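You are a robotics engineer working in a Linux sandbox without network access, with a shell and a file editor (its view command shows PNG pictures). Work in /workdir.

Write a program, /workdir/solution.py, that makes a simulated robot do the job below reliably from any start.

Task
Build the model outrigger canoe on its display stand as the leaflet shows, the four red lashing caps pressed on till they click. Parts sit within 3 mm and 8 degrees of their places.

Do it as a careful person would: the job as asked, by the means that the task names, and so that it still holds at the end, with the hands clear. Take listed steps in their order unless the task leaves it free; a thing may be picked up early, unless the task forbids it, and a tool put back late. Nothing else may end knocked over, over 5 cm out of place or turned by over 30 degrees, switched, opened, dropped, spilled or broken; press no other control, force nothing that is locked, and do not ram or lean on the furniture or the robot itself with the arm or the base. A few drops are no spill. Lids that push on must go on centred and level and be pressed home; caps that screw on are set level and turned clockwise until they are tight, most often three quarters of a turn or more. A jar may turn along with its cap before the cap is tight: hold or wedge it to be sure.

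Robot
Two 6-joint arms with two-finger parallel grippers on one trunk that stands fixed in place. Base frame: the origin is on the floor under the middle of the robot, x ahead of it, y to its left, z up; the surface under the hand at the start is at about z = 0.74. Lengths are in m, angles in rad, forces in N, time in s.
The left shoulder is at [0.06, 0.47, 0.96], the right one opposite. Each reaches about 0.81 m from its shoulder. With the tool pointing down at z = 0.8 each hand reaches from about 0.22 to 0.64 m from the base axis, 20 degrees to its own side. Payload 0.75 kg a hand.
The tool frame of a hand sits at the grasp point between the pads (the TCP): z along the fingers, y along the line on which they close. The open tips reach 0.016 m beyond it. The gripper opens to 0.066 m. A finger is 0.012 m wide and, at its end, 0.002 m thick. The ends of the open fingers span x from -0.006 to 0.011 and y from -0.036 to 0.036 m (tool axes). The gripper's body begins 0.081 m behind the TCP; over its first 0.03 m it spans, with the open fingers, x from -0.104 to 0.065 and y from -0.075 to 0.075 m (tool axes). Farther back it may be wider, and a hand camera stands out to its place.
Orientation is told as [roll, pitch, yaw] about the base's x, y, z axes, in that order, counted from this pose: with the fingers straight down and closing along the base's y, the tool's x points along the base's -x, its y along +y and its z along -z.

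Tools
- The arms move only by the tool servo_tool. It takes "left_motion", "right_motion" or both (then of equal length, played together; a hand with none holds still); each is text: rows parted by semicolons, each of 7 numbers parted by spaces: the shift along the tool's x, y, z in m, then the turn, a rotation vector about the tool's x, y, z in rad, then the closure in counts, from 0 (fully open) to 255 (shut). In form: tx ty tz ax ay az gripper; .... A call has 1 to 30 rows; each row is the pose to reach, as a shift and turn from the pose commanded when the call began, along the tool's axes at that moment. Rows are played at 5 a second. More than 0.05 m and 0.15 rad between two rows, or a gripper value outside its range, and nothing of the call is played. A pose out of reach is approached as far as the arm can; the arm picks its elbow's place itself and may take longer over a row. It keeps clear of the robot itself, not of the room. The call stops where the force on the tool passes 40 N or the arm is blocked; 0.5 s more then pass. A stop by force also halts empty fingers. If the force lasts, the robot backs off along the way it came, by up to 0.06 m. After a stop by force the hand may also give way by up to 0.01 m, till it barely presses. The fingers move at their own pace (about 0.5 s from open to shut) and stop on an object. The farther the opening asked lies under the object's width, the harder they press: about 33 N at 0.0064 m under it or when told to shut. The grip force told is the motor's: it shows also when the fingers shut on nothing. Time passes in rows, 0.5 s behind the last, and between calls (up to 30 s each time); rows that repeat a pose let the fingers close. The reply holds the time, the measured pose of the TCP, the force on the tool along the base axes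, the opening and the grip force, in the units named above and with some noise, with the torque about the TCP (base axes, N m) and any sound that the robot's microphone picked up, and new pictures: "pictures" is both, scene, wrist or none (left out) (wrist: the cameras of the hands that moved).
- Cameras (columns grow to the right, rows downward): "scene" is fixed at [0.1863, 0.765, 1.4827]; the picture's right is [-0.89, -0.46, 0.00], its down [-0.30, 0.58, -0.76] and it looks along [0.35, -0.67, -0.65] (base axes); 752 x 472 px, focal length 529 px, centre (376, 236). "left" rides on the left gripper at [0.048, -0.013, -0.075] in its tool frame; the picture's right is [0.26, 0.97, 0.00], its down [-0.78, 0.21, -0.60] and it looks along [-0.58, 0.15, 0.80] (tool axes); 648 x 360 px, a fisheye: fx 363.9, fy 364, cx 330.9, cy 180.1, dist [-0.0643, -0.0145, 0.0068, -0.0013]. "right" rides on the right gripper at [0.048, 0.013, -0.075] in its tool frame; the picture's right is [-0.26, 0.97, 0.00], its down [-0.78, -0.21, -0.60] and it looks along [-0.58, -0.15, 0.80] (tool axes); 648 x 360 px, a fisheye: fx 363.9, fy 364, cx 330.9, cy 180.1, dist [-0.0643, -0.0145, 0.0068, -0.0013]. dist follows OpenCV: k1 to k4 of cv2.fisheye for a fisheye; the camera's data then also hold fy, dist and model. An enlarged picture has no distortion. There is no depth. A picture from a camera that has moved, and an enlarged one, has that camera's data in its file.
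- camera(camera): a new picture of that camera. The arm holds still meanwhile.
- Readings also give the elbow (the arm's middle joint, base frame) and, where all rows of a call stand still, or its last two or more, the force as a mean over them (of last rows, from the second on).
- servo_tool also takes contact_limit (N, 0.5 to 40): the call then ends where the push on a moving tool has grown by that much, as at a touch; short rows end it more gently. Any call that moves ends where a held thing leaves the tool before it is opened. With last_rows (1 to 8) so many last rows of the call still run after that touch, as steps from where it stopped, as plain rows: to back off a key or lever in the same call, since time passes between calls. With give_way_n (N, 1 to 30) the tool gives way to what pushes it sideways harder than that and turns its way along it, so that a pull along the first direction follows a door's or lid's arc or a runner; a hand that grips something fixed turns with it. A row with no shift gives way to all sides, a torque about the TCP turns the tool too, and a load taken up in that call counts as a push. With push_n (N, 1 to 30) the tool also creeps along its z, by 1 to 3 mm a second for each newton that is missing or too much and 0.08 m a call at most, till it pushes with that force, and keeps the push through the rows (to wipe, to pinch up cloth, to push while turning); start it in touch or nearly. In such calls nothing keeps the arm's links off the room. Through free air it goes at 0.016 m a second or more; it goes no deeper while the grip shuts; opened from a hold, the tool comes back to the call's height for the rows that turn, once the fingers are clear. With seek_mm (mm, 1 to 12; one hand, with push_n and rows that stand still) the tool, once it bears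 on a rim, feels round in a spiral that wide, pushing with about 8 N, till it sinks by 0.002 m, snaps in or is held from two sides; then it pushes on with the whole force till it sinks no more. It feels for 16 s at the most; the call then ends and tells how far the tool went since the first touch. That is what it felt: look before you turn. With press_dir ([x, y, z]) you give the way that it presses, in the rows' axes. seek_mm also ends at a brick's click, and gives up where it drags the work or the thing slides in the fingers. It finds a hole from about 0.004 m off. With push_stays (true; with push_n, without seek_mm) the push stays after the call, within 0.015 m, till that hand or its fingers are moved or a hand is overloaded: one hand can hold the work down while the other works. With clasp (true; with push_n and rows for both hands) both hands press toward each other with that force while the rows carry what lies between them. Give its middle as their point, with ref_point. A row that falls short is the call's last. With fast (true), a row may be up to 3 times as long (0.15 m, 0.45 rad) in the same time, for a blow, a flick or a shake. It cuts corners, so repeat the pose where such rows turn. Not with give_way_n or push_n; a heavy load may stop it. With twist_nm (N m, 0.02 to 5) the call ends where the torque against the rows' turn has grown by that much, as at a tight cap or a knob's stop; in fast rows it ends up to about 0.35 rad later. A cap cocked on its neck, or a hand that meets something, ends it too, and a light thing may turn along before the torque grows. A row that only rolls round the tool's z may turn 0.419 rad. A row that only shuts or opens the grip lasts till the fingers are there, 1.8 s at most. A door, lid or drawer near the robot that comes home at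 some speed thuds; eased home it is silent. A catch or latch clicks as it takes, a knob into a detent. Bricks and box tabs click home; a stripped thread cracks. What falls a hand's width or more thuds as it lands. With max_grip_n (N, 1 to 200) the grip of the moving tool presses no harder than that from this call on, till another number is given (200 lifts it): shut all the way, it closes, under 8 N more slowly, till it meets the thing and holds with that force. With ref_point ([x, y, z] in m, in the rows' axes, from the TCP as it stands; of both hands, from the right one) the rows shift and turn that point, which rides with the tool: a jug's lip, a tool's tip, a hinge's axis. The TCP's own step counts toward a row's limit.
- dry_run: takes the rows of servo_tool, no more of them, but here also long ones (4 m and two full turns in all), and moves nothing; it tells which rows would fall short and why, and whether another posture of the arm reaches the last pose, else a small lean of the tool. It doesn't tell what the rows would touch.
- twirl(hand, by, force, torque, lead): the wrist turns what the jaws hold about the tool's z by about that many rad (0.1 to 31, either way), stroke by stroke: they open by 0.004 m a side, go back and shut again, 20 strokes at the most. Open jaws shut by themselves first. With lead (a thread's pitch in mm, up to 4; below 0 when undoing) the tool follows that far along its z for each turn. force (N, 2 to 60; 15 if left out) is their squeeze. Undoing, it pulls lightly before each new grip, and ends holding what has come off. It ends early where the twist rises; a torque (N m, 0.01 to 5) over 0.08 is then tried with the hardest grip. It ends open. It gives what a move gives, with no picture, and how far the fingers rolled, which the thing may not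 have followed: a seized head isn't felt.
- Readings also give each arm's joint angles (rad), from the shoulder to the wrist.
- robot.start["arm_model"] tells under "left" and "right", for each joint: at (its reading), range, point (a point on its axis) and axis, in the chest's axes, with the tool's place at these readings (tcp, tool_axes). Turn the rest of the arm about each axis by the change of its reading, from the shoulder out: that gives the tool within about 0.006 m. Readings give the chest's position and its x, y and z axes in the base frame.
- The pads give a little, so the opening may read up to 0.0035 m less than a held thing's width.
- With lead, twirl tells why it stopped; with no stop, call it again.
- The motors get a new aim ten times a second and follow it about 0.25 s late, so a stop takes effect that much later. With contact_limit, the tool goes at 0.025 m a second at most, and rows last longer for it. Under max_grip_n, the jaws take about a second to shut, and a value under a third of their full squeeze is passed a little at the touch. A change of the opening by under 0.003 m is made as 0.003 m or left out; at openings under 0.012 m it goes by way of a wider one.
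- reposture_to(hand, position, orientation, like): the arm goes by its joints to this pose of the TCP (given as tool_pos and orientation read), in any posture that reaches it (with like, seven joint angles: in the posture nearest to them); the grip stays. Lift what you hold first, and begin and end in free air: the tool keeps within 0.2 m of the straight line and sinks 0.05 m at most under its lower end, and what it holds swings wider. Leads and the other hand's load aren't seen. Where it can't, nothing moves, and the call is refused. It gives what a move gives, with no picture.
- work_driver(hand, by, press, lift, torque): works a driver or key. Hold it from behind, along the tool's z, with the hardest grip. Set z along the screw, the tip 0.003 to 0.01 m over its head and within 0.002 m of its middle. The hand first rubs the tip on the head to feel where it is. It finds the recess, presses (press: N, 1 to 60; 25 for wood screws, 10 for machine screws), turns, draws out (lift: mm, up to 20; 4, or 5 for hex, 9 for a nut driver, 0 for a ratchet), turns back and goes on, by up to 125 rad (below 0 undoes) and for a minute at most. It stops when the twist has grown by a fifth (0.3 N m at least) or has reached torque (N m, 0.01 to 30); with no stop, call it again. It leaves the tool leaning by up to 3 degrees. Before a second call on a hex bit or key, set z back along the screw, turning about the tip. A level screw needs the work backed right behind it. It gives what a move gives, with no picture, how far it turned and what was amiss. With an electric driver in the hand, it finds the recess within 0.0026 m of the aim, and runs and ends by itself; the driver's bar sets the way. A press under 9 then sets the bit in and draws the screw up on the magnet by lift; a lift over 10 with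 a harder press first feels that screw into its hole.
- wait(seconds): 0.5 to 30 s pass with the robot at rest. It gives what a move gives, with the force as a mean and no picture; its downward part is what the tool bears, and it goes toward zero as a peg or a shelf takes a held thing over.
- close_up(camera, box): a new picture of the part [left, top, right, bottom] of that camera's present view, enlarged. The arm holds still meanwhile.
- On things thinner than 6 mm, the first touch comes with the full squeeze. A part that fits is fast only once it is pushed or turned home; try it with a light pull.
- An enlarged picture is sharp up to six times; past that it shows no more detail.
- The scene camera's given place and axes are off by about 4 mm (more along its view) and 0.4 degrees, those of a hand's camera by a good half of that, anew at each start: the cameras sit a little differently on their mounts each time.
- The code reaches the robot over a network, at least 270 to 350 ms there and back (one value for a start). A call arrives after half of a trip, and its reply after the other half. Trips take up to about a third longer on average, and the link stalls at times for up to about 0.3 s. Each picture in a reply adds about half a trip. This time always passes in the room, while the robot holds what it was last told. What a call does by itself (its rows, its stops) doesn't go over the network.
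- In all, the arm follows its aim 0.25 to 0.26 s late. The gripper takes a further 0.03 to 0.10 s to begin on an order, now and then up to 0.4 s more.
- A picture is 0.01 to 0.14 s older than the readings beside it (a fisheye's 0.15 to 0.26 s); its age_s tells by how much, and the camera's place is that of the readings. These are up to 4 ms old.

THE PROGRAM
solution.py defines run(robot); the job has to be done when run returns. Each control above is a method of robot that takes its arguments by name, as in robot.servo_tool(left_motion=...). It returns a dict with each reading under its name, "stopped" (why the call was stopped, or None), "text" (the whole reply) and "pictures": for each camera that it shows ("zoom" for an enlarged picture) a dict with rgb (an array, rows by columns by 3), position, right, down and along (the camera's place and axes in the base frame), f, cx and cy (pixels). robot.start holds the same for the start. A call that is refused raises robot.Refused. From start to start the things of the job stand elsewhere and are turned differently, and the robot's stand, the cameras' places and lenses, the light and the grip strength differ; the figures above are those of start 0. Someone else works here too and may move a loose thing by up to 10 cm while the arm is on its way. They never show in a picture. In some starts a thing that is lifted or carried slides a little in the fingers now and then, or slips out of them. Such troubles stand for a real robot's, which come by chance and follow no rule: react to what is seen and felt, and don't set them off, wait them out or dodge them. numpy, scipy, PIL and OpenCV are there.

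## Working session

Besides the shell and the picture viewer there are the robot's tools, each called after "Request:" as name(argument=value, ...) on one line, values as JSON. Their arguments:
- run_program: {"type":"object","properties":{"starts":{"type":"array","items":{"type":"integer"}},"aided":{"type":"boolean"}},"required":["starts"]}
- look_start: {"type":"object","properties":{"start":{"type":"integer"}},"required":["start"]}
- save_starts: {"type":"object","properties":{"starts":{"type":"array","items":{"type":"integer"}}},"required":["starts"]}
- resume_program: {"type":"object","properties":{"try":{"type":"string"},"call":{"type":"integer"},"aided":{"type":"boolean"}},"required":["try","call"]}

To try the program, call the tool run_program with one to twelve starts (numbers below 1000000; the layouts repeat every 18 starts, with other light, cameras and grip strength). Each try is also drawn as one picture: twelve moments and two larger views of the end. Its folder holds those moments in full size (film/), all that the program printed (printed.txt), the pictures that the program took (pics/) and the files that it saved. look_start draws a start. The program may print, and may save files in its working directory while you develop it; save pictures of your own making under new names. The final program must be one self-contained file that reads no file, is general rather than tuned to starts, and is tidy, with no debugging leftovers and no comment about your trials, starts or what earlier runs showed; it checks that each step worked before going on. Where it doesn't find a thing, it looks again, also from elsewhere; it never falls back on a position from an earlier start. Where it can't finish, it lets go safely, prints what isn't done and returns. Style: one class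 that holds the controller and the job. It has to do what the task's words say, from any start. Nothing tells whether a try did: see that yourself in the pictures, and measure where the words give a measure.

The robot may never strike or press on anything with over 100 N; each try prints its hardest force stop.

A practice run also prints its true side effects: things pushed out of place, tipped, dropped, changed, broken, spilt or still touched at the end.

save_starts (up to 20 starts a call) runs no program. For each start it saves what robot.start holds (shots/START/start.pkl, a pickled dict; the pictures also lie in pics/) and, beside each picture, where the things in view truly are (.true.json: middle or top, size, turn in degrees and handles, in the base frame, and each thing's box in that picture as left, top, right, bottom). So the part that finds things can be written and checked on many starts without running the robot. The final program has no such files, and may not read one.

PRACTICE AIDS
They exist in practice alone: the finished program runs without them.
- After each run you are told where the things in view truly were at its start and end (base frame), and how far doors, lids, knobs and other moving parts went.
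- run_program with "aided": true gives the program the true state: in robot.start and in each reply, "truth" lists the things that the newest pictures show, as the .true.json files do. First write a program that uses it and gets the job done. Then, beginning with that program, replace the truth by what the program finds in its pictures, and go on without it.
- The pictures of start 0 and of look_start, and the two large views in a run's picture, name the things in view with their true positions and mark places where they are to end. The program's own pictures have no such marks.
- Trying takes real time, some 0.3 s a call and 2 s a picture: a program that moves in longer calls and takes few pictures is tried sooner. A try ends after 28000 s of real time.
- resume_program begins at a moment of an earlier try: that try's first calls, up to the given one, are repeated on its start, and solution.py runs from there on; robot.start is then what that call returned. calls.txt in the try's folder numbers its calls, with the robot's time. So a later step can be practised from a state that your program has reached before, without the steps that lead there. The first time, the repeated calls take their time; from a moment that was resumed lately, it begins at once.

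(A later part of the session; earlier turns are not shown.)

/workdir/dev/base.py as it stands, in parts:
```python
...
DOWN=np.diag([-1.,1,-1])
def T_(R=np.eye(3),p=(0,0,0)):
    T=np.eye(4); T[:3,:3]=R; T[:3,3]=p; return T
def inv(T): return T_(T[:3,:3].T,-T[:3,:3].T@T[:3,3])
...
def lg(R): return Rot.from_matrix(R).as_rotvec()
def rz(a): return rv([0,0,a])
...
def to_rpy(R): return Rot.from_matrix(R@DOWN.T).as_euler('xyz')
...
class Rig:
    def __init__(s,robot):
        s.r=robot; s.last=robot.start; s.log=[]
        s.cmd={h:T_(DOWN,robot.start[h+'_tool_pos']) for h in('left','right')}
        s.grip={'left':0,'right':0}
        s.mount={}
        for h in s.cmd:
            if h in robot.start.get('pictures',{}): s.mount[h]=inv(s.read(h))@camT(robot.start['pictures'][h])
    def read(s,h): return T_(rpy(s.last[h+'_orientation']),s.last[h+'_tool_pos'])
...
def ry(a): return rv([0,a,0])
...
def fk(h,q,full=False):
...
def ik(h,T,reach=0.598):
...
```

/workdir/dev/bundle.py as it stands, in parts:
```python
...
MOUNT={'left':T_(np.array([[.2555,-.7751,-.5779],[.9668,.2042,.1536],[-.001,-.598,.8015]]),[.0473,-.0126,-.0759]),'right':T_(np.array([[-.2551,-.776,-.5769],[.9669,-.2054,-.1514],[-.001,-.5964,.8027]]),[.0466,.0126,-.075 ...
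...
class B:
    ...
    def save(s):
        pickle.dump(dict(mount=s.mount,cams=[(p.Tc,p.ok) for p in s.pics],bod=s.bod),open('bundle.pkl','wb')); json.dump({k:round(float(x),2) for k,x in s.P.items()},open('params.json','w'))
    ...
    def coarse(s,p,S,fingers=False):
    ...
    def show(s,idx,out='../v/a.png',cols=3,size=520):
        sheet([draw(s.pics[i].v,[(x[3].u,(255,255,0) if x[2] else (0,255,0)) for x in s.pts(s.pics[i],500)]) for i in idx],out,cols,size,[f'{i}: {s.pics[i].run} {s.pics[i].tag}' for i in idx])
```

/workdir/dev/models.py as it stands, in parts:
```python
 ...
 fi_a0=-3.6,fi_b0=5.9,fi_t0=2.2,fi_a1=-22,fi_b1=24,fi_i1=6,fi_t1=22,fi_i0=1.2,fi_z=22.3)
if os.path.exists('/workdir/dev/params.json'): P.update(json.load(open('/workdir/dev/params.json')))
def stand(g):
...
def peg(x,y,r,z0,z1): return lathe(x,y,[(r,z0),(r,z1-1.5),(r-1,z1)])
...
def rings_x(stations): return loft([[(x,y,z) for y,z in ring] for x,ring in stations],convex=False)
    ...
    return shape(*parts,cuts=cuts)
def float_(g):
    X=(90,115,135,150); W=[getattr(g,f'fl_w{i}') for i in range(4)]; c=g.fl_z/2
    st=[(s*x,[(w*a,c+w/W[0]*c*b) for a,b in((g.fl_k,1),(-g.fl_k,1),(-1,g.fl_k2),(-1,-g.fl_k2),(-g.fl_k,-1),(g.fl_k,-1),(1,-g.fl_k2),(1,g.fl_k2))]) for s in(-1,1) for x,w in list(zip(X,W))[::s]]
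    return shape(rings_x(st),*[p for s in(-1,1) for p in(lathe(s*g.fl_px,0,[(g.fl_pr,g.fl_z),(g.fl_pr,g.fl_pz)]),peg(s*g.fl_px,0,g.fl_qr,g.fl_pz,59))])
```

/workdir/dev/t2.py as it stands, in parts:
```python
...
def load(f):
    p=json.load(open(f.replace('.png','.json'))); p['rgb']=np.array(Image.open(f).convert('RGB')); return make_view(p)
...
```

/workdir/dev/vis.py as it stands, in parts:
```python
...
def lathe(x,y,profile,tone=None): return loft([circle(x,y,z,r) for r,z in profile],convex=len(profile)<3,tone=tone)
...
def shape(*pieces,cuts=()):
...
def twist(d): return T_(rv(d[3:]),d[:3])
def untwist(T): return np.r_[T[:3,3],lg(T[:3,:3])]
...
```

View /workdir/v/a.png

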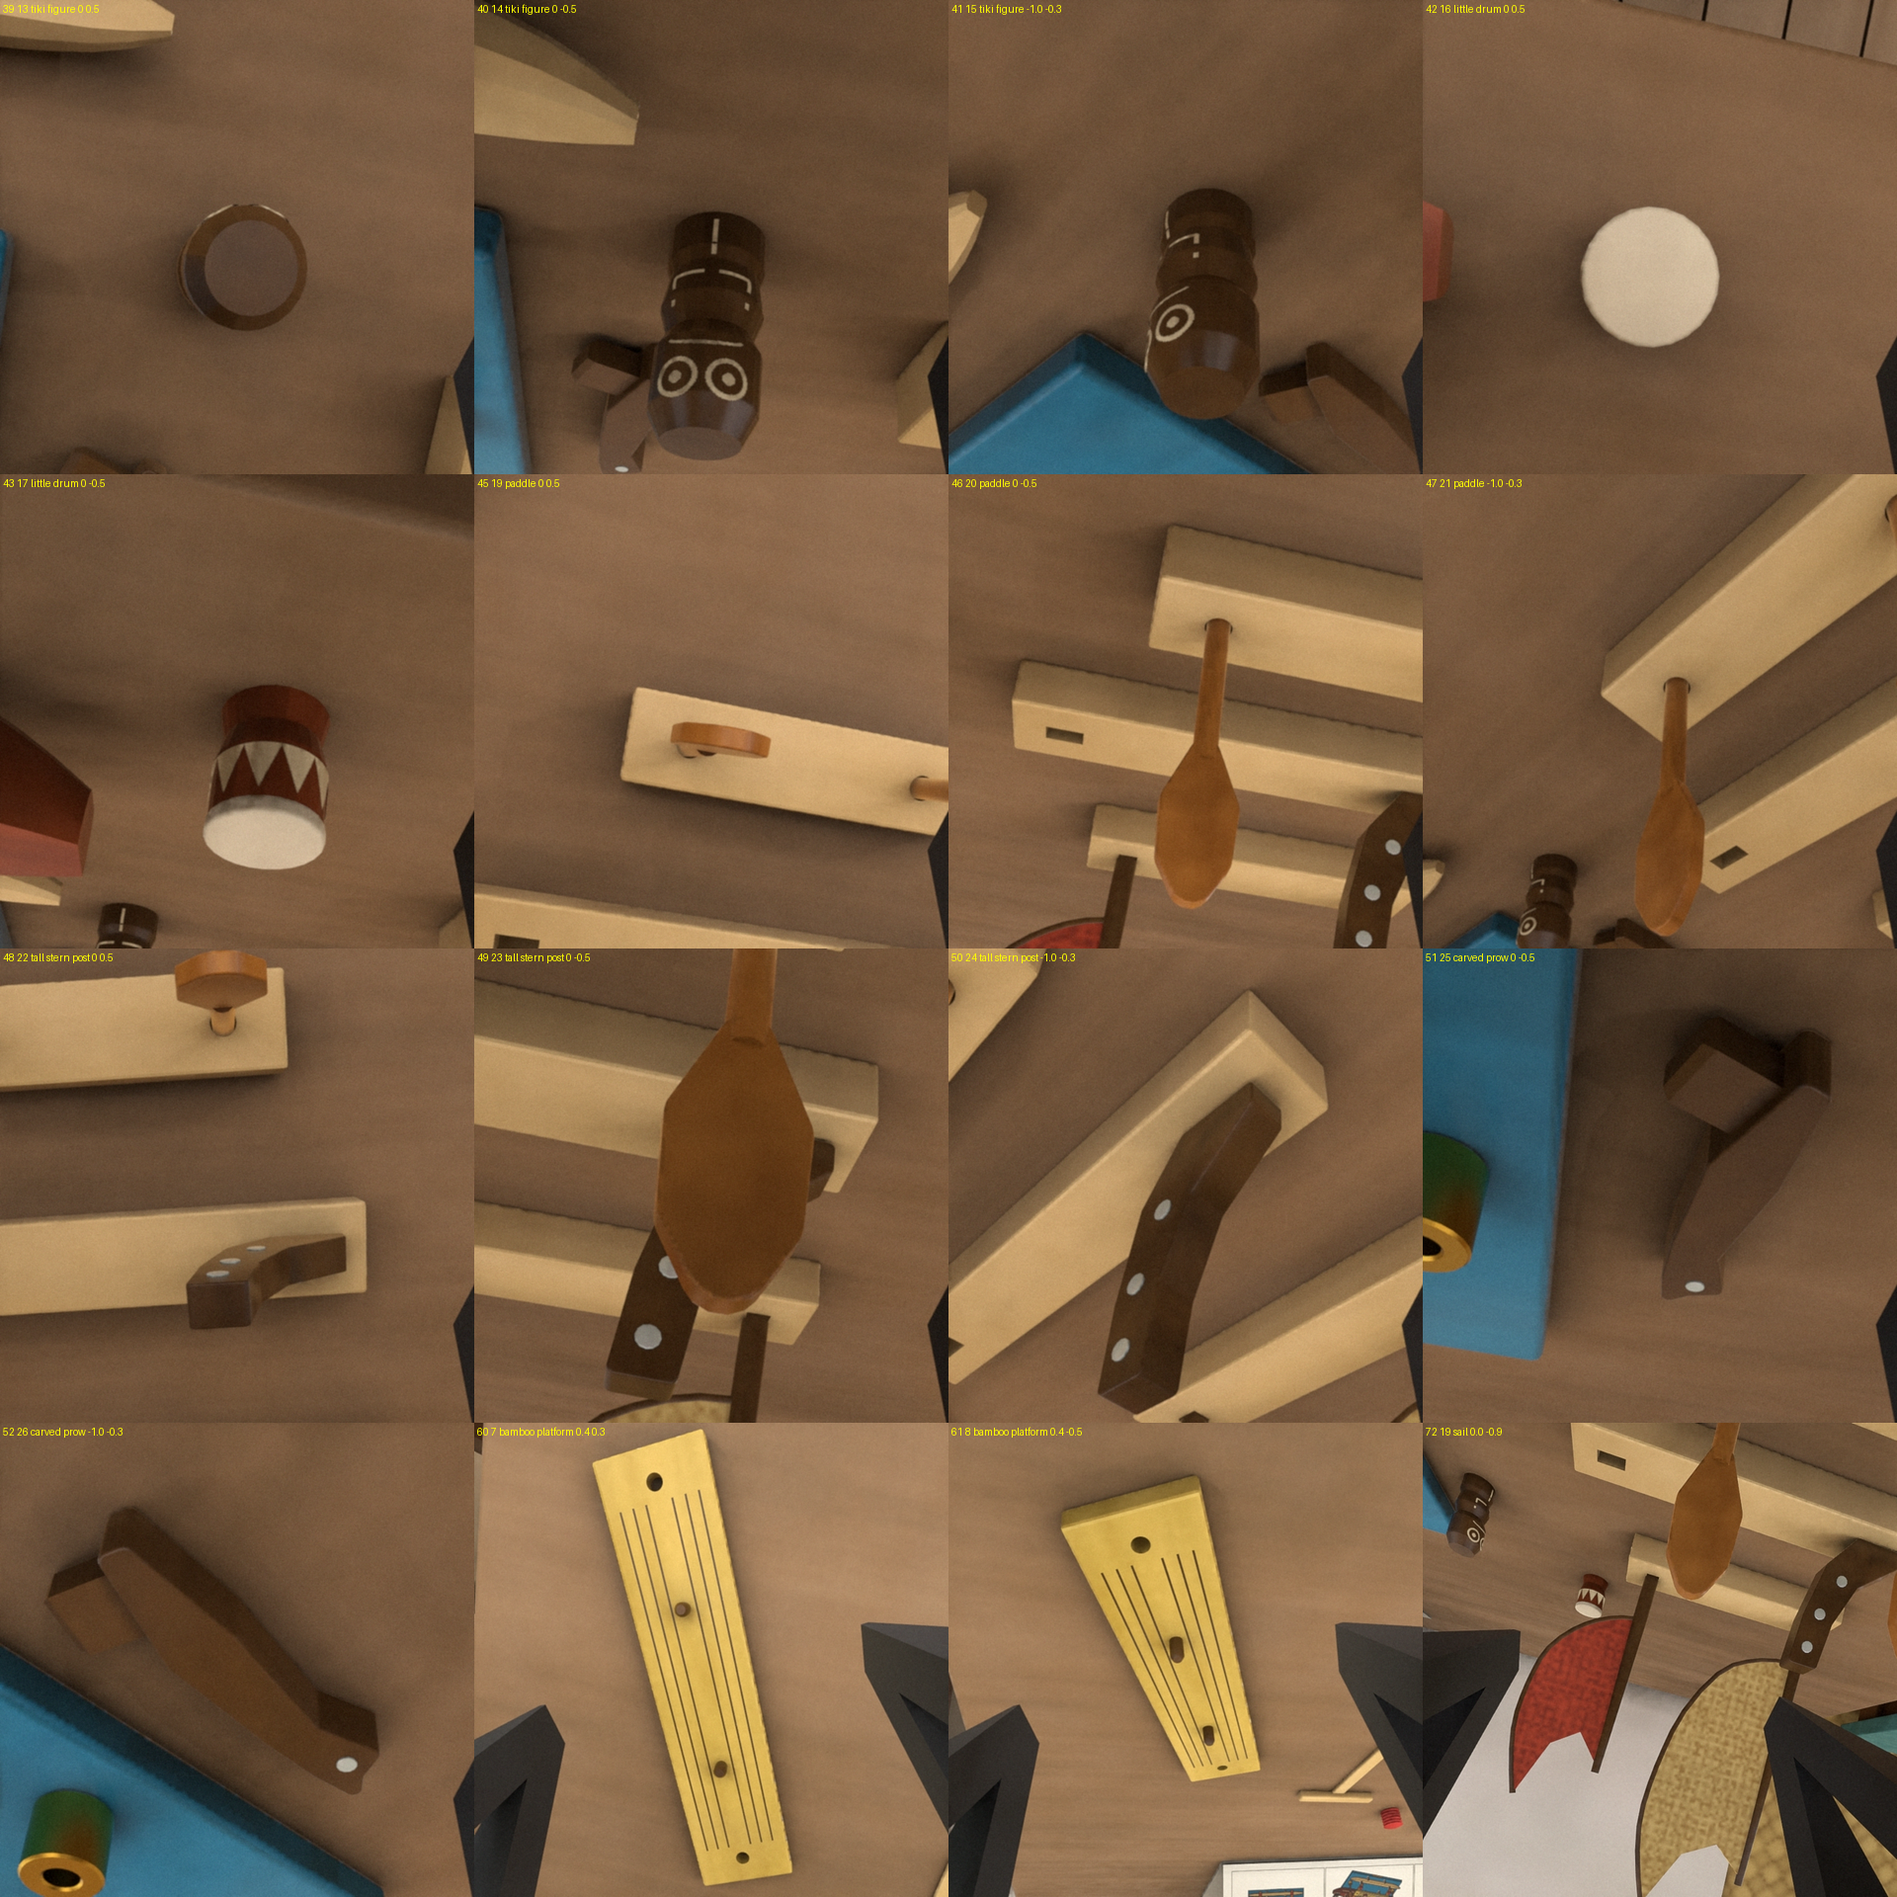

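```bash
cd /workdir/dev; cat > errfit.py <<'E'
from bundle import *
from scipy.optimize import least_squares
b=B(); D=[]
for i,p in enumerate(b.pics):
    if p.ok:
        T=p.v.T@inv(MOUNT[p.hand]); q=ik(p.hand,T,0.61)
        if q is not None: D.append((i,p.run,p.hand,q,T,p.Tc@inv(b.mount[p.run,p.hand])))
keys=sorted({(d[1],d[2]) for d in D}); print(keys,len(D))
def tau(h,q):
    T,J,pt=fk(h,q,True); out=np.zeros(6); ax=J[3:].T
    for j0,c,m in((1,(pt[1]+pt[2])/2+0.2*(pt[2]-pt[1]),0.8),(2,(pt[2]+pt[4])/2,0.75),(4,T[:3,3]-0.11*T[:3,2],0.8)):
        for j in range(6 if j0==4 else j0+1+(j0==2)): out[j]+=ax[j]@np.cross(c-pt[j],[0,0,-9.81*m])
    return out
def res(x,mode):
    r=[]
    for i,run,h,q,T,Tt in D:
        k=keys.index((run,h)); dq=x[6+12*k:12+12*k]+(x[:6]*tau(h,q) if mode&1 else 0)
        Tm=fk(h,q+dq)@inv(fk(h,q))@T
        if mode&2: Tm=Tm@twist(x[12+12*k:18+12*k])
        e=untwist(inv(Tm)@Tt); r.append(e/np.r_[[.001]*3,[.005]*3])
    return np.r_[np.concatenate(r),x/0.2]
for mode in range(4):
    s=least_squares(res,np.zeros(6+12*len(keys)),args=(mode,),loss='soft_l1'); r=s.fun[:6*len(D)].reshape(-1,6)
    print(mode,np.median(np.abs(r),0)*1.48,s.x[:6]); print(s.x[6:].reshape(-1,12).round(3))
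for d,x in zip(D,r): print(d[0],d[3].round(1),x.round(1))
E
python errfit.py
```

```text
[(4, 'right'), (6, 'right')] 39
0 [2.0574 2.7096 1.0632 2.4179 5.5092 0.6751] [0. 0. 0. 0. 0. 0.]
[[ 0.041 -0.017  0.026 -0.062 -0.059 -0.001  0.    -0.    -0.     0.    -0.    -0.   ]
 [-0.037  0.    -0.009  0.07   0.046  0.03   0.     0.     0.     0.     0.     0.   ]]
1 [2.1015 2.8808 1.0551 2.3815 5.4828 0.7271] [ 0.      0.0002  0.002   0.0005  0.0098 -0.    ]
[[ 0.041 -0.019  0.021 -0.062 -0.061 -0.001 -0.    -0.    -0.    -0.     0.     0.   ]
 [-0.037 -0.002 -0.014  0.071  0.046  0.029  0.     0.     0.     0.     0.     0.   ]]
2 [1.3404 1.5187 1.1321 1.2798 0.8597 0.6809] [0. 0. 0. 0. 0. 0.]
[[ 0.03  -0.001  0.011 -0.058 -0.056 -0.006  0.003  0.005 -0.006  0.004 -0.005 -0.006]
 [-0.036  0.004 -0.01   0.077  0.049  0.014 -0.001 -0.002 -0.001 -0.008 -0.024  0.014]]
3 [1.2769 1.5086 1.0225 1.4193 0.8826 0.6192] [ 0.     -0.0008  0.0051  0.0116 -0.0098 -0.    ]
[[ 0.03   0.005 -0.003 -0.058 -0.057 -0.006  0.003  0.005 -0.007  0.004 -0.007 -0.006]
 [-0.036  0.009 -0.023  0.077  0.048  0.014 -0.002 -0.002 -0.001 -0.008 -0.026  0.014]]
0 [ 1.1  0.8  0.9 -0.3  1.4  1.2] [ 1.5  1.1  0.1  0.4 -1.2 -0.1]
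1 [ 0.9  0.4  1.5 -0.   0.9  0.1] [ 1.6  2.1  0.4  1.6 -1.4 -0.7]
2 [ 0.9  0.9  0.6 -0.   1.7  0.1] [ 1.3  2.  -0.5  2.  -0.4 -0.6]
3 [ 0.8  0.6  1.5 -0.1  0.9  0.5] [-1.5  1.  -0.1 -1.8  3.5 -0.4]
4 [ 0.4  0.6  1.6  0.6  0.8 -1.6] [ 0.3 -0.6  1.5 -0.  -0.4  0.1]
5 [ 0.9  0.7  1.2 -0.1  1.1  0.6] [ 0.1  2.4  3.   1.2 -3.3 -0.2]
6 [ 0.5  0.7  1.4  0.6  0.8 -1.4] [ 0.2  0.5  1.   0.4 -0.2 -0.5]
7 [0.6 0.3 1.8 0.3 1.4 0.5] [-0.4 -3.1 -0.1 -1.6 -0.9 -2.1]
8 [ 1.5 -0.   2.5 -0.9  0.8  2.2] [-2.3 -1.9  4.  -0.9  0.2  0.5]
9 [0.8 0.5 1.6 0.3 1.5 0.7] [-1.3  0.6 -1.   3.1  2.8  0.4]
10 [ 1.5  0.2  2.2 -0.8  0.9  2.1] [-1.4 -1.4  0.8 -1.2  0.4  0.5]
11 [0.8 0.6 1.3 0.4 1.6 0.8] [-0.6  0.4 -0.8  2.1  2.8 -0.1]
12 [ 1.5  0.4  2.  -0.8  0.9  2.1] [-1.2 -1.   1.2 -1.   0.2  0.6]
13 [0.9 0.8 1.  0.4 1.7 0.9] [-0.2 -0.5 -1.1  0.2  3.9 -0.8]
14 [ 1.5  0.5  1.7 -0.7  1.   2. ] [-0.6 -1.  -0.4 -1.5  0.1  0.5]
15 [ 1.5  0.8  1.2 -0.6  1.2  1.8] [ 0.4 -0.5 -1.6 -1.3 -0.1  0.8]
16 [ 0.2 -0.1  2.6  0.8  0.7 -2. ] [ 2.8 -1.6 -0.4 -1.  -0.4  1.6]
17 [ 1.   0.2  2.   0.1  0.9 -0.7] [ 3.4  0.1 -0.7  0.7 -0.9 -0.3]
18 [0.8 0.7 1.1 0.3 1.6 0.8] [ 1.   1.   0.   1.4 -0.5 -0.4]
19 [ 1.1  0.5  1.7 -0.2  1.   1.3] [-0.5  0.2  0.4  1.   1.   0.2]
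20 [ 1.2  0.6  1.4 -0.2  1.1  1.3] [ 0.  -0.  -0.5  0.   1.3 -0.1]
21 [ 0.7  0.3  2.1  0.7  0.6 -1.5] [ 2.1  0.5 -1.1 -1.3 -0.5  1.3]
22 [0.4 0.8 1.  0.2 1.8 0.4] [-2.5  2.7 -0.2  3.5  0.6 -0. ]
23 [ 0.9  0.1  2.3 -0.9  0.5  1.6] [-1.7  0.2  1.9 -0.1  0.8  0.2]
24 [ 0.1  0.4  2.   0.7  0.9 -2. ] [ 1.4 -1.7  0.2 -0.3 -0.1  0.7]
25 [0.3 0.4 2.  0.1 1.2 0.1] [  0.1  -4.3  -0.6 -10.1  -3.   -6.5]
26 [ 0.9  0.6  1.2 -0.   1.   0.1] [-0.7  1.  -1.5  0.8  0.7 -0.2]
27 [ 0.8  0.7  1.2 -0.1  1.1  0.5] [ 1.1 -2.   0.8  0.6 -2.3  0. ]
28 [ 0.5  0.7  1.4  0.6  0.9 -1.4] [-3.5  2.7 -4.1  3.5  6.5  2.4]
29 [ 0.6  0.8  1.2  0.5  0.9 -1.3] [-0.1 -0.9 -1.   0.1  1.  -0.4]
30 [0.8 0.7 1.2 0.3 1.6 0.7] [-0.8 -1.7  0.7 -5.3  4.4 -0.8]
31 [ 1.4  0.3  2.  -0.8  0.9  2. ] [ 0.9  1.  -1.4  0.5 -0.3 -0.2]
32 [ 1.4  0.6  1.7 -0.7  1.   1.9] [ 0.4  0.7 -0.3  0.4 -0.2 -0. ]
33 [ 1.5  0.7  1.3 -0.7  1.1  1.8] [-0.1  0.8  0.3  0.2 -0.3  0.1]
34 [ 1.5  1.   0.9 -0.6  1.3  1.6] [ 0.1  0.1  0.6  0.1 -0.1  0.1]
35 [ 0.6  0.1  2.3  0.8  0.6 -1.6] [-4.2  1.   0.5 -0.1 -0.5 -0.1]
36 [ 1.1  0.6  1.3  0.1  1.1 -0.5] [12.8 -1.5  1.1 -3.3 -4.1 -0.7]
37 [ 1.1  0.7  1.2 -0.2  1.2  1.2] [ 0.4 -0.5 -0.1 -0.8 -0.2  0.4]
38 [ 1.2  1.   0.7 -0.2  1.4  1.2] [ 0.2 -0.9  0.7 -1.   0.1  0.6]
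```

```bash
cd /workdir/dev; python - <<'E'
import re
s=open('models.py').read()
s=s[:s.index('def float_')]+'''def float_(g):
    X=(90,115,135,150); W=[getattr(g,f'fl_w{i}') for i in range(4)]; Z=[0,g.fl_b1,g.fl_b2,g.fl_b3]; h=g.fl_z
    st=[(s*x,[(w*a,z+(h-z)*b) for a,b in((g.fl_k,1),(-g.fl_k,1),(-1,g.fl_k2),(-g.fl_k4,g.fl_k5),(-g.fl_k3,0),(g.fl_k3,0),(g.fl_k4,g.fl_k5),(1,g.fl_k2))]) for s in(-1,1) for x,w,z in list(zip(X,W,Z))[::s]]
    return shape(rings_x(st),*[p for s in(-1,1) for p in(lathe(s*g.fl_px,0,[(g.fl_pr,g.fl_z),(g.fl_pr,g.fl_pz)]),peg(s*g.fl_px,0,g.fl_qr,g.fl_pz,59))])
def prof(g,k,n): return [(getattr(g,f'{k}r{i}'),getattr(g,f'{k}z{i}',0)) for i in range(n)]
def tiki(g): return shape(lathe(0,0,prof(g,'ti_',7)))
def drum(g): return shape(lathe(0,0,prof(g,'dr_',4)))
'''
open('models.py','w').write(s)
import json
P=json.load(open('params.json')); P.update(fl_b1=0.5,fl_b2=4,fl_b3=11,fl_k2=0.75,fl_k3=0.5,fl_k4=0.9,fl_k5=0.3,
 ti_r0=9,ti_r1=9,ti_z1=9,ti_r2=10,ti_z2=19,ti_r3=8,ti_z3=25,ti_r4=10.5,ti_z4=30,ti_r5=10,ti_z5=42,ti_r6=7.3,ti_z6=48,
 dr_r0=10.5,dr_r1=9,dr_z1=8,dr_r2=11.5,dr_z2=18,dr_r3=12,dr_z3=30); json.dump(P,open('params.json','w'))
E
python - <<'E'
from bundle import *
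from scipy.optimize import least_squares
b=B()
S=np.diag(np.r_[[.008]*3,[.05]*3]**2)
print([(i,p.hand) for i,p in enumerate(b.pics) if 38<i<53])
for i in [39,40,41,42,43,44,47,51,52]:
    p=b.pics[i]; p.Tc=p.v.T.copy(); print(i,round(b.coarse(p,S),2),untwist(inv(p.v.T)@p.Tc).round(3))
b.save(); b.show([39,40,41,42,43,44,47,51,52],cols=5,size=380)
E
```

```text
[(39, 'left'), (40, 'left'), (41, 'left'), (42, 'left'), (43, 'left'), (44, 'left'), (45, 'left'), (46, 'left'), (47, 'left'), (48, 'left'), (49, 'left'), (50, 'left'), (51, 'left'), (52, 'left')]
39 0.6 [ 0.004  0.002  0.012  0.044 -0.037  0.05 ]
40 0.39 [ 0.001 -0.002  0.001  0.015 -0.061  0.02 ]
41 0.55 [ 0.001 -0.002  0.007  0.014 -0.024  0.066]
42 0.8 [-0.001 -0.003  0.008 -0.001  0.005  0.058]
43 0.56 [ 0.002 -0.005  0.001  0.004 -0.066  0.042]
44 0.66 [ 0.001 -0.004  0.006 -0.008 -0.029  0.068]
47 0.53 [ 0.008 -0.002  0.005  0.012 -0.042  0.069]
51 0.78 [-0.001 -0.011 -0.    -0.04  -0.042  0.046]
52 0.61 [-0.009  0.016 -0.032  0.058  0.057  0.12 ]
```

View /workdir/v/a.png

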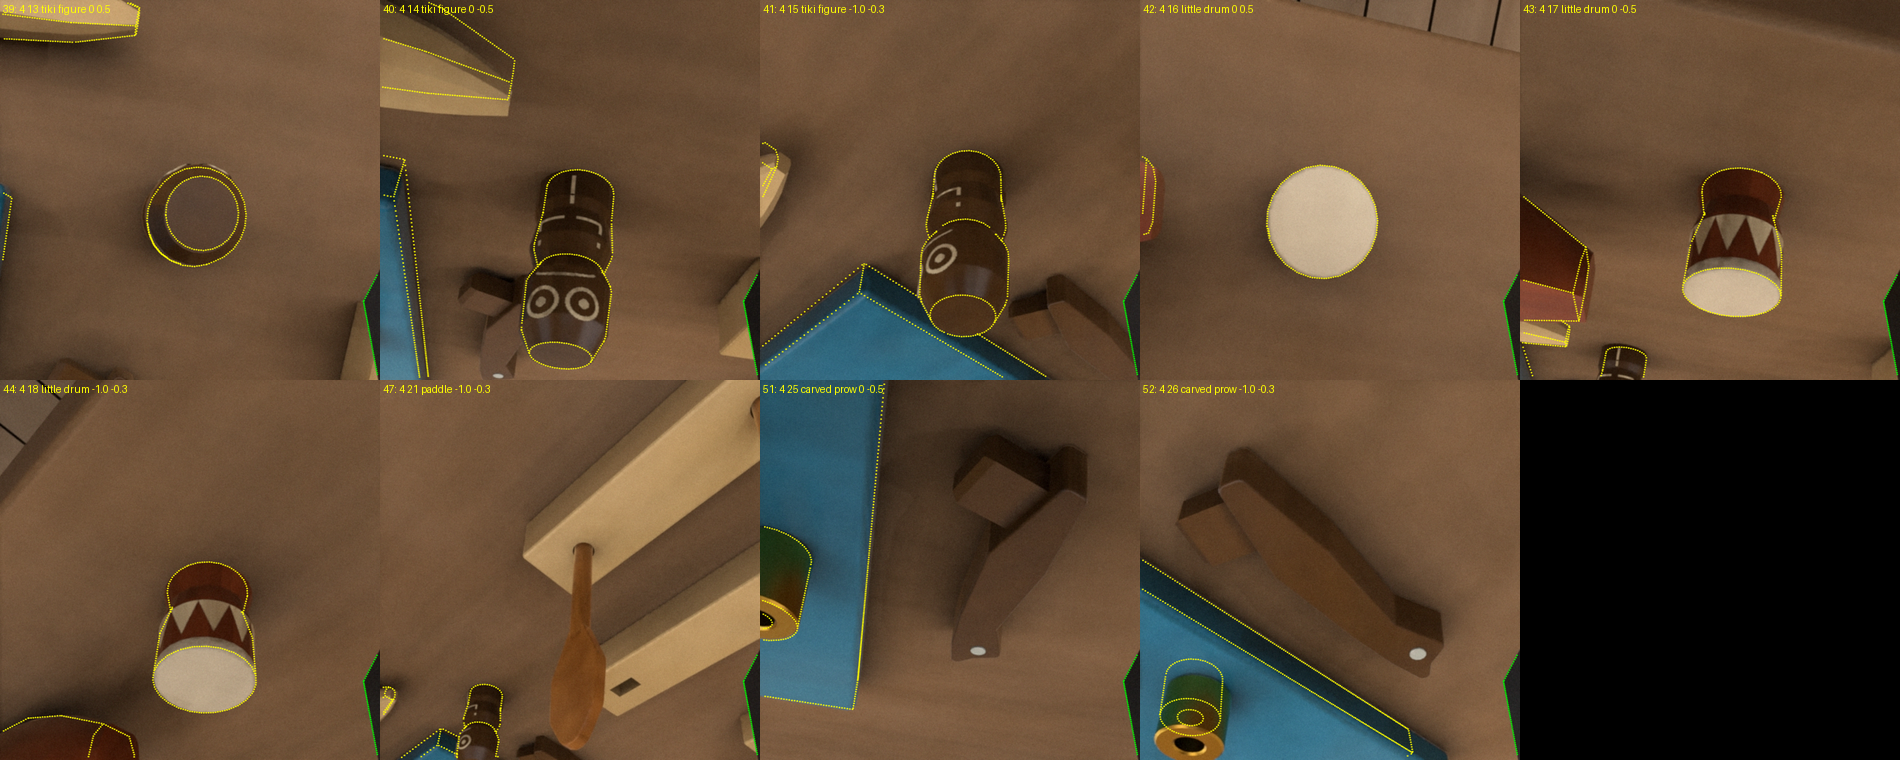

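```bash
cd /workdir; python - <<'E'
import sys; sys.path.insert(0,'dev')
import json
print({s:sorted({t['foot_top_z'][0] for t in json.load(open(f'shots/{s}/pics/000_scene.true.json'))['things']})[:2] for s in range(18)})
E
cat > solution.py <<'E'
import sys; sys.path.insert(0,'/workdir/dev')
from base import *
def run(robot):
    rng=np.random.default_rng(1); H=('left','right'); cmd={}; log=[]
    def rp(h,T):
        r=robot.reposture_to(hand=h,position=list(T[:3,3]),orientation=list(to_rpy(T[:3,:3]))); cmd[h]=T; return r
    def go(P,n=1,hold=0):
        kw={}
        for h in H:
            D=inv(cmd[h])@P[h]; v=np.r_[D[:3,3],lg(D[:3,:3])]
            kw[h+'_motion']='; '.join(' '.join('%.6f'%x for x in v*min(1,(i+1)/n))+' 0' for i in range(n+hold)); cmd[h]=P[h]
        r=robot.servo_tool(**kw); log.append((dict(cmd),{k:v for k,v in r.items() if k!='pictures'},n,hold))
    for p,yaw,tilt in(([0.42,0.12,0.9],-0.3,0),([0.55,0.12,0.9],-0.6,-0.5),([0.4,0.3,0.98],0.9,0.0)):
        T0={'left':T_(rz(yaw)@ry(tilt)@DOWN,np.array(p)+[0,0.0,0.13*(p[1]>0.2)]),'right':T_(rz(-yaw)@ry(tilt)@DOWN,np.array(p)*[1,-1,1])}
        for h in H: rp(h,T0[h])
        q0={h:ik(h,T0[h]) for h in H}
        for s in [0,.004,.008,.012,.016,.02,.024,.03,.03,.026,.022,.018,.014,.01,.006,.002,-.002,-.006,-.01,-.02,-.03]:
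            go({h:fk(h,q0[h]+s*np.array([1,1,1,2,2,2])) for h in H})
        for i in range(16):
            s=rng.normal(size=6)*0.015
            go({h:fk(h,q0[h]+s*np.array([1,1,1,2,2,2])) for h in H},n=1+i%2*2,hold=(i%4==0)*2)
            if i%4==1: go(dict(cmd),1,3)
    pickle.dump(log,open('log.pkl','wb')); print(log[-1][1]['text'])
E
```

```text
{0: [0.74, 0.741], 1: [0.729, 0.74], 2: [0.74, 0.741], 3: [0.74, 0.741], 4: [0.74, 0.741], 5: [0.74, 0.741], 6: [0.74, 0.741], 7: [0.74, 0.741], 8: [0.74, 0.741], 9: [0.74, 0.741], 10: [0.74, 0.741], 11: [0.74, 0.741], 12: [0.74, 0.741], 13: [0.74, 0.741], 14: [0.74, 0.741], 15: [0.74, 0.741], 16: [0.74, 0.741], 17: [0.74, 0.741]}
```

Request:
run_program(starts=[4,9], aided=true)

```text
start 4: the program crashed; ended at 25 s after 24 calls; force stops 0; side effects: none; picture: runs/008_start4/film.png
truly, at the start (base frame, m): canoe display stand middle [0.518, 0.05, 0.758], turned -90.0 degrees; canoe hull middle [0.317, 0.033, 0.769], turned -87.0 degrees; outrigger float middle [0.383, 0.076, 0.769], turned -91.0 degrees; outrigger boom middle [0.344, -0.452, 0.749], turned 105.0 degrees; outrigger boom middle [0.593, -0.148, 0.749], turned 71.0 degrees; canoe seat middle [0.425, -0.268, 0.751], turned -16.0 degrees; canoe seat middle [0.319, -0.254, 0.751], turned 146.0 degrees; canoe seat middle [0.404, -0.341, 0.751], turned -107.0 degrees; bamboo platform middle [0.531, -0.435, 0.753], turned -66.0 degrees; tiki figure middle [0.43, 0.246, 0.764], turned -78.0 degrees; little drum middle [0.305, 0.273, 0.755], turned 162.0 degrees; carved prow middle [0.515, 0.229, 0.746], turned 158.0 degrees; tall stern post middle [0.46, 0.462, 0.791], turned -90.0 degrees; paddle middle [0.385, 0.45,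 0.799], turned -90.0 degrees; paddle middle [0.385, 0.37, 0.799], turned -90.0 degrees; large beige sail middle [0.56, 0.443, 0.873], turned -90.0 degrees
truly, at the end (base frame, m): canoe display stand middle [0.518, 0.05, 0.758], turned -90.0 degrees; canoe hull middle [0.317, 0.033, 0.769], turned -87.0 degrees; outrigger float middle [0.383, 0.076, 0.769], turned -91.0 degrees; outrigger boom middle [0.344, -0.452, 0.749], turned 105.0 degrees; outrigger boom middle [0.593, -0.148, 0.749], turned 71.0 degrees; canoe seat middle [0.425, -0.268, 0.751], turned -16.0 degrees; canoe seat middle [0.319, -0.254, 0.751], turned 146.0 degrees; canoe seat middle [0.404, -0.341, 0.751], turned -107.0 degrees; bamboo platform middle [0.531, -0.435, 0.753], turned -66.0 degrees; tiki figure middle [0.43, 0.246, 0.764], turned -78.0 degrees; little drum middle [0.305, 0.273, 0.755], turned 162.0 degrees; carved prow middle [0.515, 0.229, 0.746], turned 158.0 degrees; tall stern post middle [0.46, 0.462, 0.791], turned -90.0 degrees; paddle middle [0.385, 0.45, 0.799], turned -90.0 degrees; paddle middle [0.385, 0.37, 0.799], turned -90.0 degrees; large beige sail middle [0.56, 0.443, 0.873], turned -90.0 degrees
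Traceback (most recent call last):
  File "solution.py", line 21, in run
    go({h:fk(h,q0[h]+s*np.array([1,1,1,2,2,2])) for h in H},n=1+i%2*2,hold=(i%4==0)*2)
    ~~^^^^^^^^^^^^^^^^^^^^^^^^^^^^^^^^^^^^^^^^^^^^^^^^^^^^^^^^^^^^^^^^^^^^^^^^^^^^^^^^
  File "solution.py", line 12, in go
    r=robot.servo_tool(**kw); log.append((dict(cmd),{k:v for k,v in r.items() if k!='pictures'},n,hold))
Refused: row 1 steps farther than a row can; nothing moved

start 9: the program crashed; ended at 26 s after 24 calls; force stops 0; side effects: none; picture: runs/008_start9/film.png
truly, at the start (base frame, m): canoe display stand middle [0.633, 0.111, 0.758], turned -96.0 degrees; canoe hull middle [0.413, 0.052, 0.769], turned -90.0 degrees; outrigger float middle [0.475, 0.074, 0.769], turned -86.0 degrees; outrigger boom middle [0.674, -0.139, 0.749], turned -123.0 degrees; outrigger boom middle [0.566, -0.241, 0.749], turned 73.0 degrees; canoe seat middle [0.546, -0.096, 0.751], turned -88.0 degrees; canoe seat middle [0.552, -0.168, 0.751], turned 102.0 degrees; canoe seat middle [0.527, -0.364, 0.751], turned 102.0 degrees; bamboo platform middle [0.666, -0.415, 0.754], turned -124.0 degrees; tiki figure middle [0.606, 0.417, 0.764], turned -107.0 degrees; little drum middle [0.435, 0.518, 0.755], turned 29.0 degrees; carved prow middle [0.424, 0.334, 0.746], turned 166.0 degrees; tall stern post middle [0.56, 0.462, 0.791], turned -90.0 degrees; paddle middle [0.485, 0.45, 0.799], turned -90.0 degrees; paddle middle [0.485, 0.37, 0.799], turned -90.0 degrees; large beige sail middle [0.66, 0.443, 0.873], turned -90.0 degrees
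truly, at the end (base frame, m): canoe display stand middle [0.633, 0.111, 0.758], turned -96.0 degrees; canoe hull middle [0.413, 0.052, 0.769], turned -90.0 degrees; outrigger float middle [0.475, 0.074, 0.769], turned -86.0 degrees; outrigger boom middle [0.674, -0.139, 0.749], turned -123.0 degrees; outrigger boom middle [0.566, -0.241, 0.749], turned 73.0 degrees; canoe seat middle [0.546, -0.096, 0.751], turned -88.0 degrees; canoe seat middle [0.552, -0.168, 0.751], turned 102.0 degrees; canoe seat middle [0.527, -0.364, 0.751], turned 102.0 degrees; bamboo platform middle [0.666, -0.415, 0.754], turned -124.0 degrees; little drum middle [0.435, 0.518, 0.755], turned 29.0 degrees; carved prow middle [0.424, 0.334, 0.746], turned 166.0 degrees; tall stern post middle [0.56, 0.462, 0.791], turned -90.0 degrees; paddle middle [0.485, 0.45, 0.799], turned -90.0 degrees; large beige sail middle [0.66, 0.443, 0.873], turned -90.0 degrees; small red sail middle [0.66, 0.326, 0.844], turned -90.0 degrees; red lashing cap middle [0.464, -0.468, 0.748], turned 35.0 degrees
Traceback (most recent call last):
  File "solution.py", line 21, in run
    go({h:fk(h,q0[h]+s*np.array([1,1,1,2,2,2])) for h in H},n=1+i%2*2,hold=(i%4==0)*2)
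    ~~^^^^^^^^^^^^^^^^^^^^^^^^^^^^^^^^^^^^^^^^^^^^^^^^^^^^^^^^^^^^^^^^^^^^^^^^^^^^^^^^
  File "solution.py", line 12, in go
    r=robot.servo_tool(**kw); log.append((dict(cmd),{k:v for k,v in r.items() if k!='pictures'},n,hold))
Refused: row 1 steps farther than a row can; nothing moved
```

```bash
cd /workdir; sed -i 's/s=rng.normal(size=6)\*0.015/s=rng.uniform(-1,1,size=6)*0.014/' solution.py
```

```text
(no output)
```

Request:
run_program(starts=[4,9], aided=true)

```text
start 4: the program crashed; ended at 78 s after 67 calls; force stops 0; side effects: none; picture: runs/009_start4/film.png
truly, at the start (base frame, m): canoe display stand middle [0.518, 0.05, 0.758], turned -90.0 degrees; canoe hull middle [0.317, 0.033, 0.769], turned -87.0 degrees; outrigger float middle [0.383, 0.076, 0.769], turned -91.0 degrees; outrigger boom middle [0.344, -0.452, 0.749], turned 105.0 degrees; outrigger boom middle [0.593, -0.148, 0.749], turned 71.0 degrees; canoe seat middle [0.425, -0.268, 0.751], turned -16.0 degrees; canoe seat middle [0.319, -0.254, 0.751], turned 146.0 degrees; canoe seat middle [0.404, -0.341, 0.751], turned -107.0 degrees; bamboo platform middle [0.531, -0.435, 0.753], turned -66.0 degrees; tiki figure middle [0.43, 0.246, 0.764], turned -78.0 degrees; little drum middle [0.305, 0.273, 0.755], turned 162.0 degrees; carved prow middle [0.515, 0.229, 0.746], turned 158.0 degrees; tall stern post middle [0.46, 0.462, 0.791], turned -90.0 degrees; paddle middle [0.385, 0.45, 0.799], turned -90.0 degrees; paddle middle [0.385, 0.37, 0.799], turned -90.0 degrees; large beige sail middle [0.56, 0.443, 0.873], turned -90.0 degrees
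truly, at the end (base frame, m): canoe display stand middle [0.518, 0.05, 0.758], turned -90.0 degrees; canoe hull middle [0.317, 0.033, 0.769], turned -87.0 degrees; outrigger float middle [0.383, 0.076, 0.769], turned -91.0 degrees; outrigger boom middle [0.344, -0.452, 0.749], turned 105.0 degrees; outrigger boom middle [0.593, -0.148, 0.749], turned 71.0 degrees; canoe seat middle [0.425, -0.268, 0.751], turned -16.0 degrees; canoe seat middle [0.319, -0.254, 0.751], turned 146.0 degrees; canoe seat middle [0.404, -0.341, 0.751], turned -107.0 degrees; bamboo platform middle [0.531, -0.435, 0.753], turned -66.0 degrees; tiki figure middle [0.43, 0.246, 0.764], turned -78.0 degrees; little drum middle [0.305, 0.273, 0.755], turned 162.0 degrees; carved prow middle [0.515, 0.229, 0.746], turned 158.0 degrees; tall stern post middle [0.46, 0.462, 0.791], turned -90.0 degrees; paddle middle [0.385, 0.45, 0.799], turned -90.0 degrees; paddle middle [0.385, 0.37, 0.799], turned -90.0 degrees; large beige sail middle [0.56, 0.443, 0.873], turned -90.0 degrees
Traceback (most recent call last):
  File "solution.py", line 21, in run
    go({h:fk(h,q0[h]+s*np.array([1,1,1,2,2,2])) for h in H},n=1+i%2*2,hold=(i%4==0)*2)
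    ~~^^^^^^^^^^^^^^^^^^^^^^^^^^^^^^^^^^^^^^^^^^^^^^^^^^^^^^^^^^^^^^^^^^^^^^^^^^^^^^^^
  File "solution.py", line 12, in go
    r=robot.servo_tool(**kw); log.append((dict(cmd),{k:v for k,v in r.items() if k!='pictures'},n,hold))
Refused: row 1 steps farther than a row can; nothing moved

start 9: the program crashed; ended at 82 s after 67 calls; force stops 0; side effects: none; picture: runs/009_start9/film.png
truly, at the start (base frame, m): canoe display stand middle [0.633, 0.111, 0.758], turned -96.0 degrees; canoe hull middle [0.413, 0.052, 0.769], turned -90.0 degrees; outrigger float middle [0.475, 0.074, 0.769], turned -86.0 degrees; outrigger boom middle [0.674, -0.139, 0.749], turned -123.0 degrees; outrigger boom middle [0.566, -0.241, 0.749], turned 73.0 degrees; canoe seat middle [0.546, -0.096, 0.751], turned -88.0 degrees; canoe seat middle [0.552, -0.168, 0.751], turned 102.0 degrees; canoe seat middle [0.527, -0.364, 0.751], turned 102.0 degrees; bamboo platform middle [0.666, -0.415, 0.754], turned -124.0 degrees; tiki figure middle [0.606, 0.417, 0.764], turned -107.0 degrees; little drum middle [0.435, 0.518, 0.755], turned 29.0 degrees; carved prow middle [0.424, 0.334, 0.746], turned 166.0 degrees; tall stern post middle [0.56, 0.462, 0.791], turned -90.0 degrees; paddle middle [0.485, 0.45, 0.799], turned -90.0 degrees; paddle middle [0.485, 0.37, 0.799], turned -90.0 degrees; large beige sail middle [0.66, 0.443, 0.873], turned -90.0 degrees
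truly, at the end (base frame, m): canoe display stand middle [0.633, 0.111, 0.758], turned -96.0 degrees; canoe hull middle [0.413, 0.052, 0.769], turned -90.0 degrees; outrigger float middle [0.475, 0.074, 0.769], turned -86.0 degrees; outrigger boom middle [0.674, -0.139, 0.749], turned -123.0 degrees; outrigger boom middle [0.566, -0.241, 0.749], turned 73.0 degrees; canoe seat middle [0.546, -0.096, 0.751], turned -88.0 degrees; canoe seat middle [0.552, -0.168, 0.751], turned 102.0 degrees; canoe seat middle [0.527, -0.364, 0.751], turned 102.0 degrees; bamboo platform middle [0.666, -0.415, 0.754], turned -124.0 degrees; tiki figure middle [0.606, 0.417, 0.764], turned -107.0 degrees; little drum middle [0.435, 0.518, 0.755], turned 29.0 degrees; carved prow middle [0.424, 0.334, 0.746], turned 166.0 degrees; tall stern post middle [0.56, 0.462, 0.791], turned -90.0 degrees; paddle middle [0.485, 0.45, 0.799], turned -90.0 degrees; paddle middle [0.485, 0.37, 0.799], turned -90.0 degrees; large beige sail middle [0.66, 0.443, 0.873], turned -90.0 degrees
Traceback (most recent call last):
  File "solution.py", line 21, in run
    go({h:fk(h,q0[h]+s*np.array([1,1,1,2,2,2])) for h in H},n=1+i%2*2,hold=(i%4==0)*2)
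    ~~^^^^^^^^^^^^^^^^^^^^^^^^^^^^^^^^^^^^^^^^^^^^^^^^^^^^^^^^^^^^^^^^^^^^^^^^^^^^^^^^
  File "solution.py", line 12, in go
    r=robot.servo_tool(**kw); log.append((dict(cmd),{k:v for k,v in r.items() if k!='pictures'},n,hold))
Refused: row 1 steps farther than a row can; nothing moved
```

```bash
cd /workdir; sed -i 's/            D=inv(cmd\[h\])@P\[h\]; v=/            D=inv(cmd[h])@P[h]; v=/; s/        kw={}/        kw={}; n=max([n]+[int(np.linalg.norm(lg((inv(cmd[h])@P[h])[:3,:3]))\/0.14)+1 for h in H]+[int(np.linalg.norm((inv(cmd[h])@P[h])[:3,3])\/0.045)+1 for h in H])/' solution.py; grep -n "kw={}" solution.py
```

```text
8:        kw={}; n=max([n]+[int(np.linalg.norm(lg((inv(cmd[h])@P[h])[:3,:3]))/0.14)+1 for h in H]+[int(np.linalg.norm((inv(cmd[h])@P[h])[:3,3])/0.045)+1 for h in H])
```

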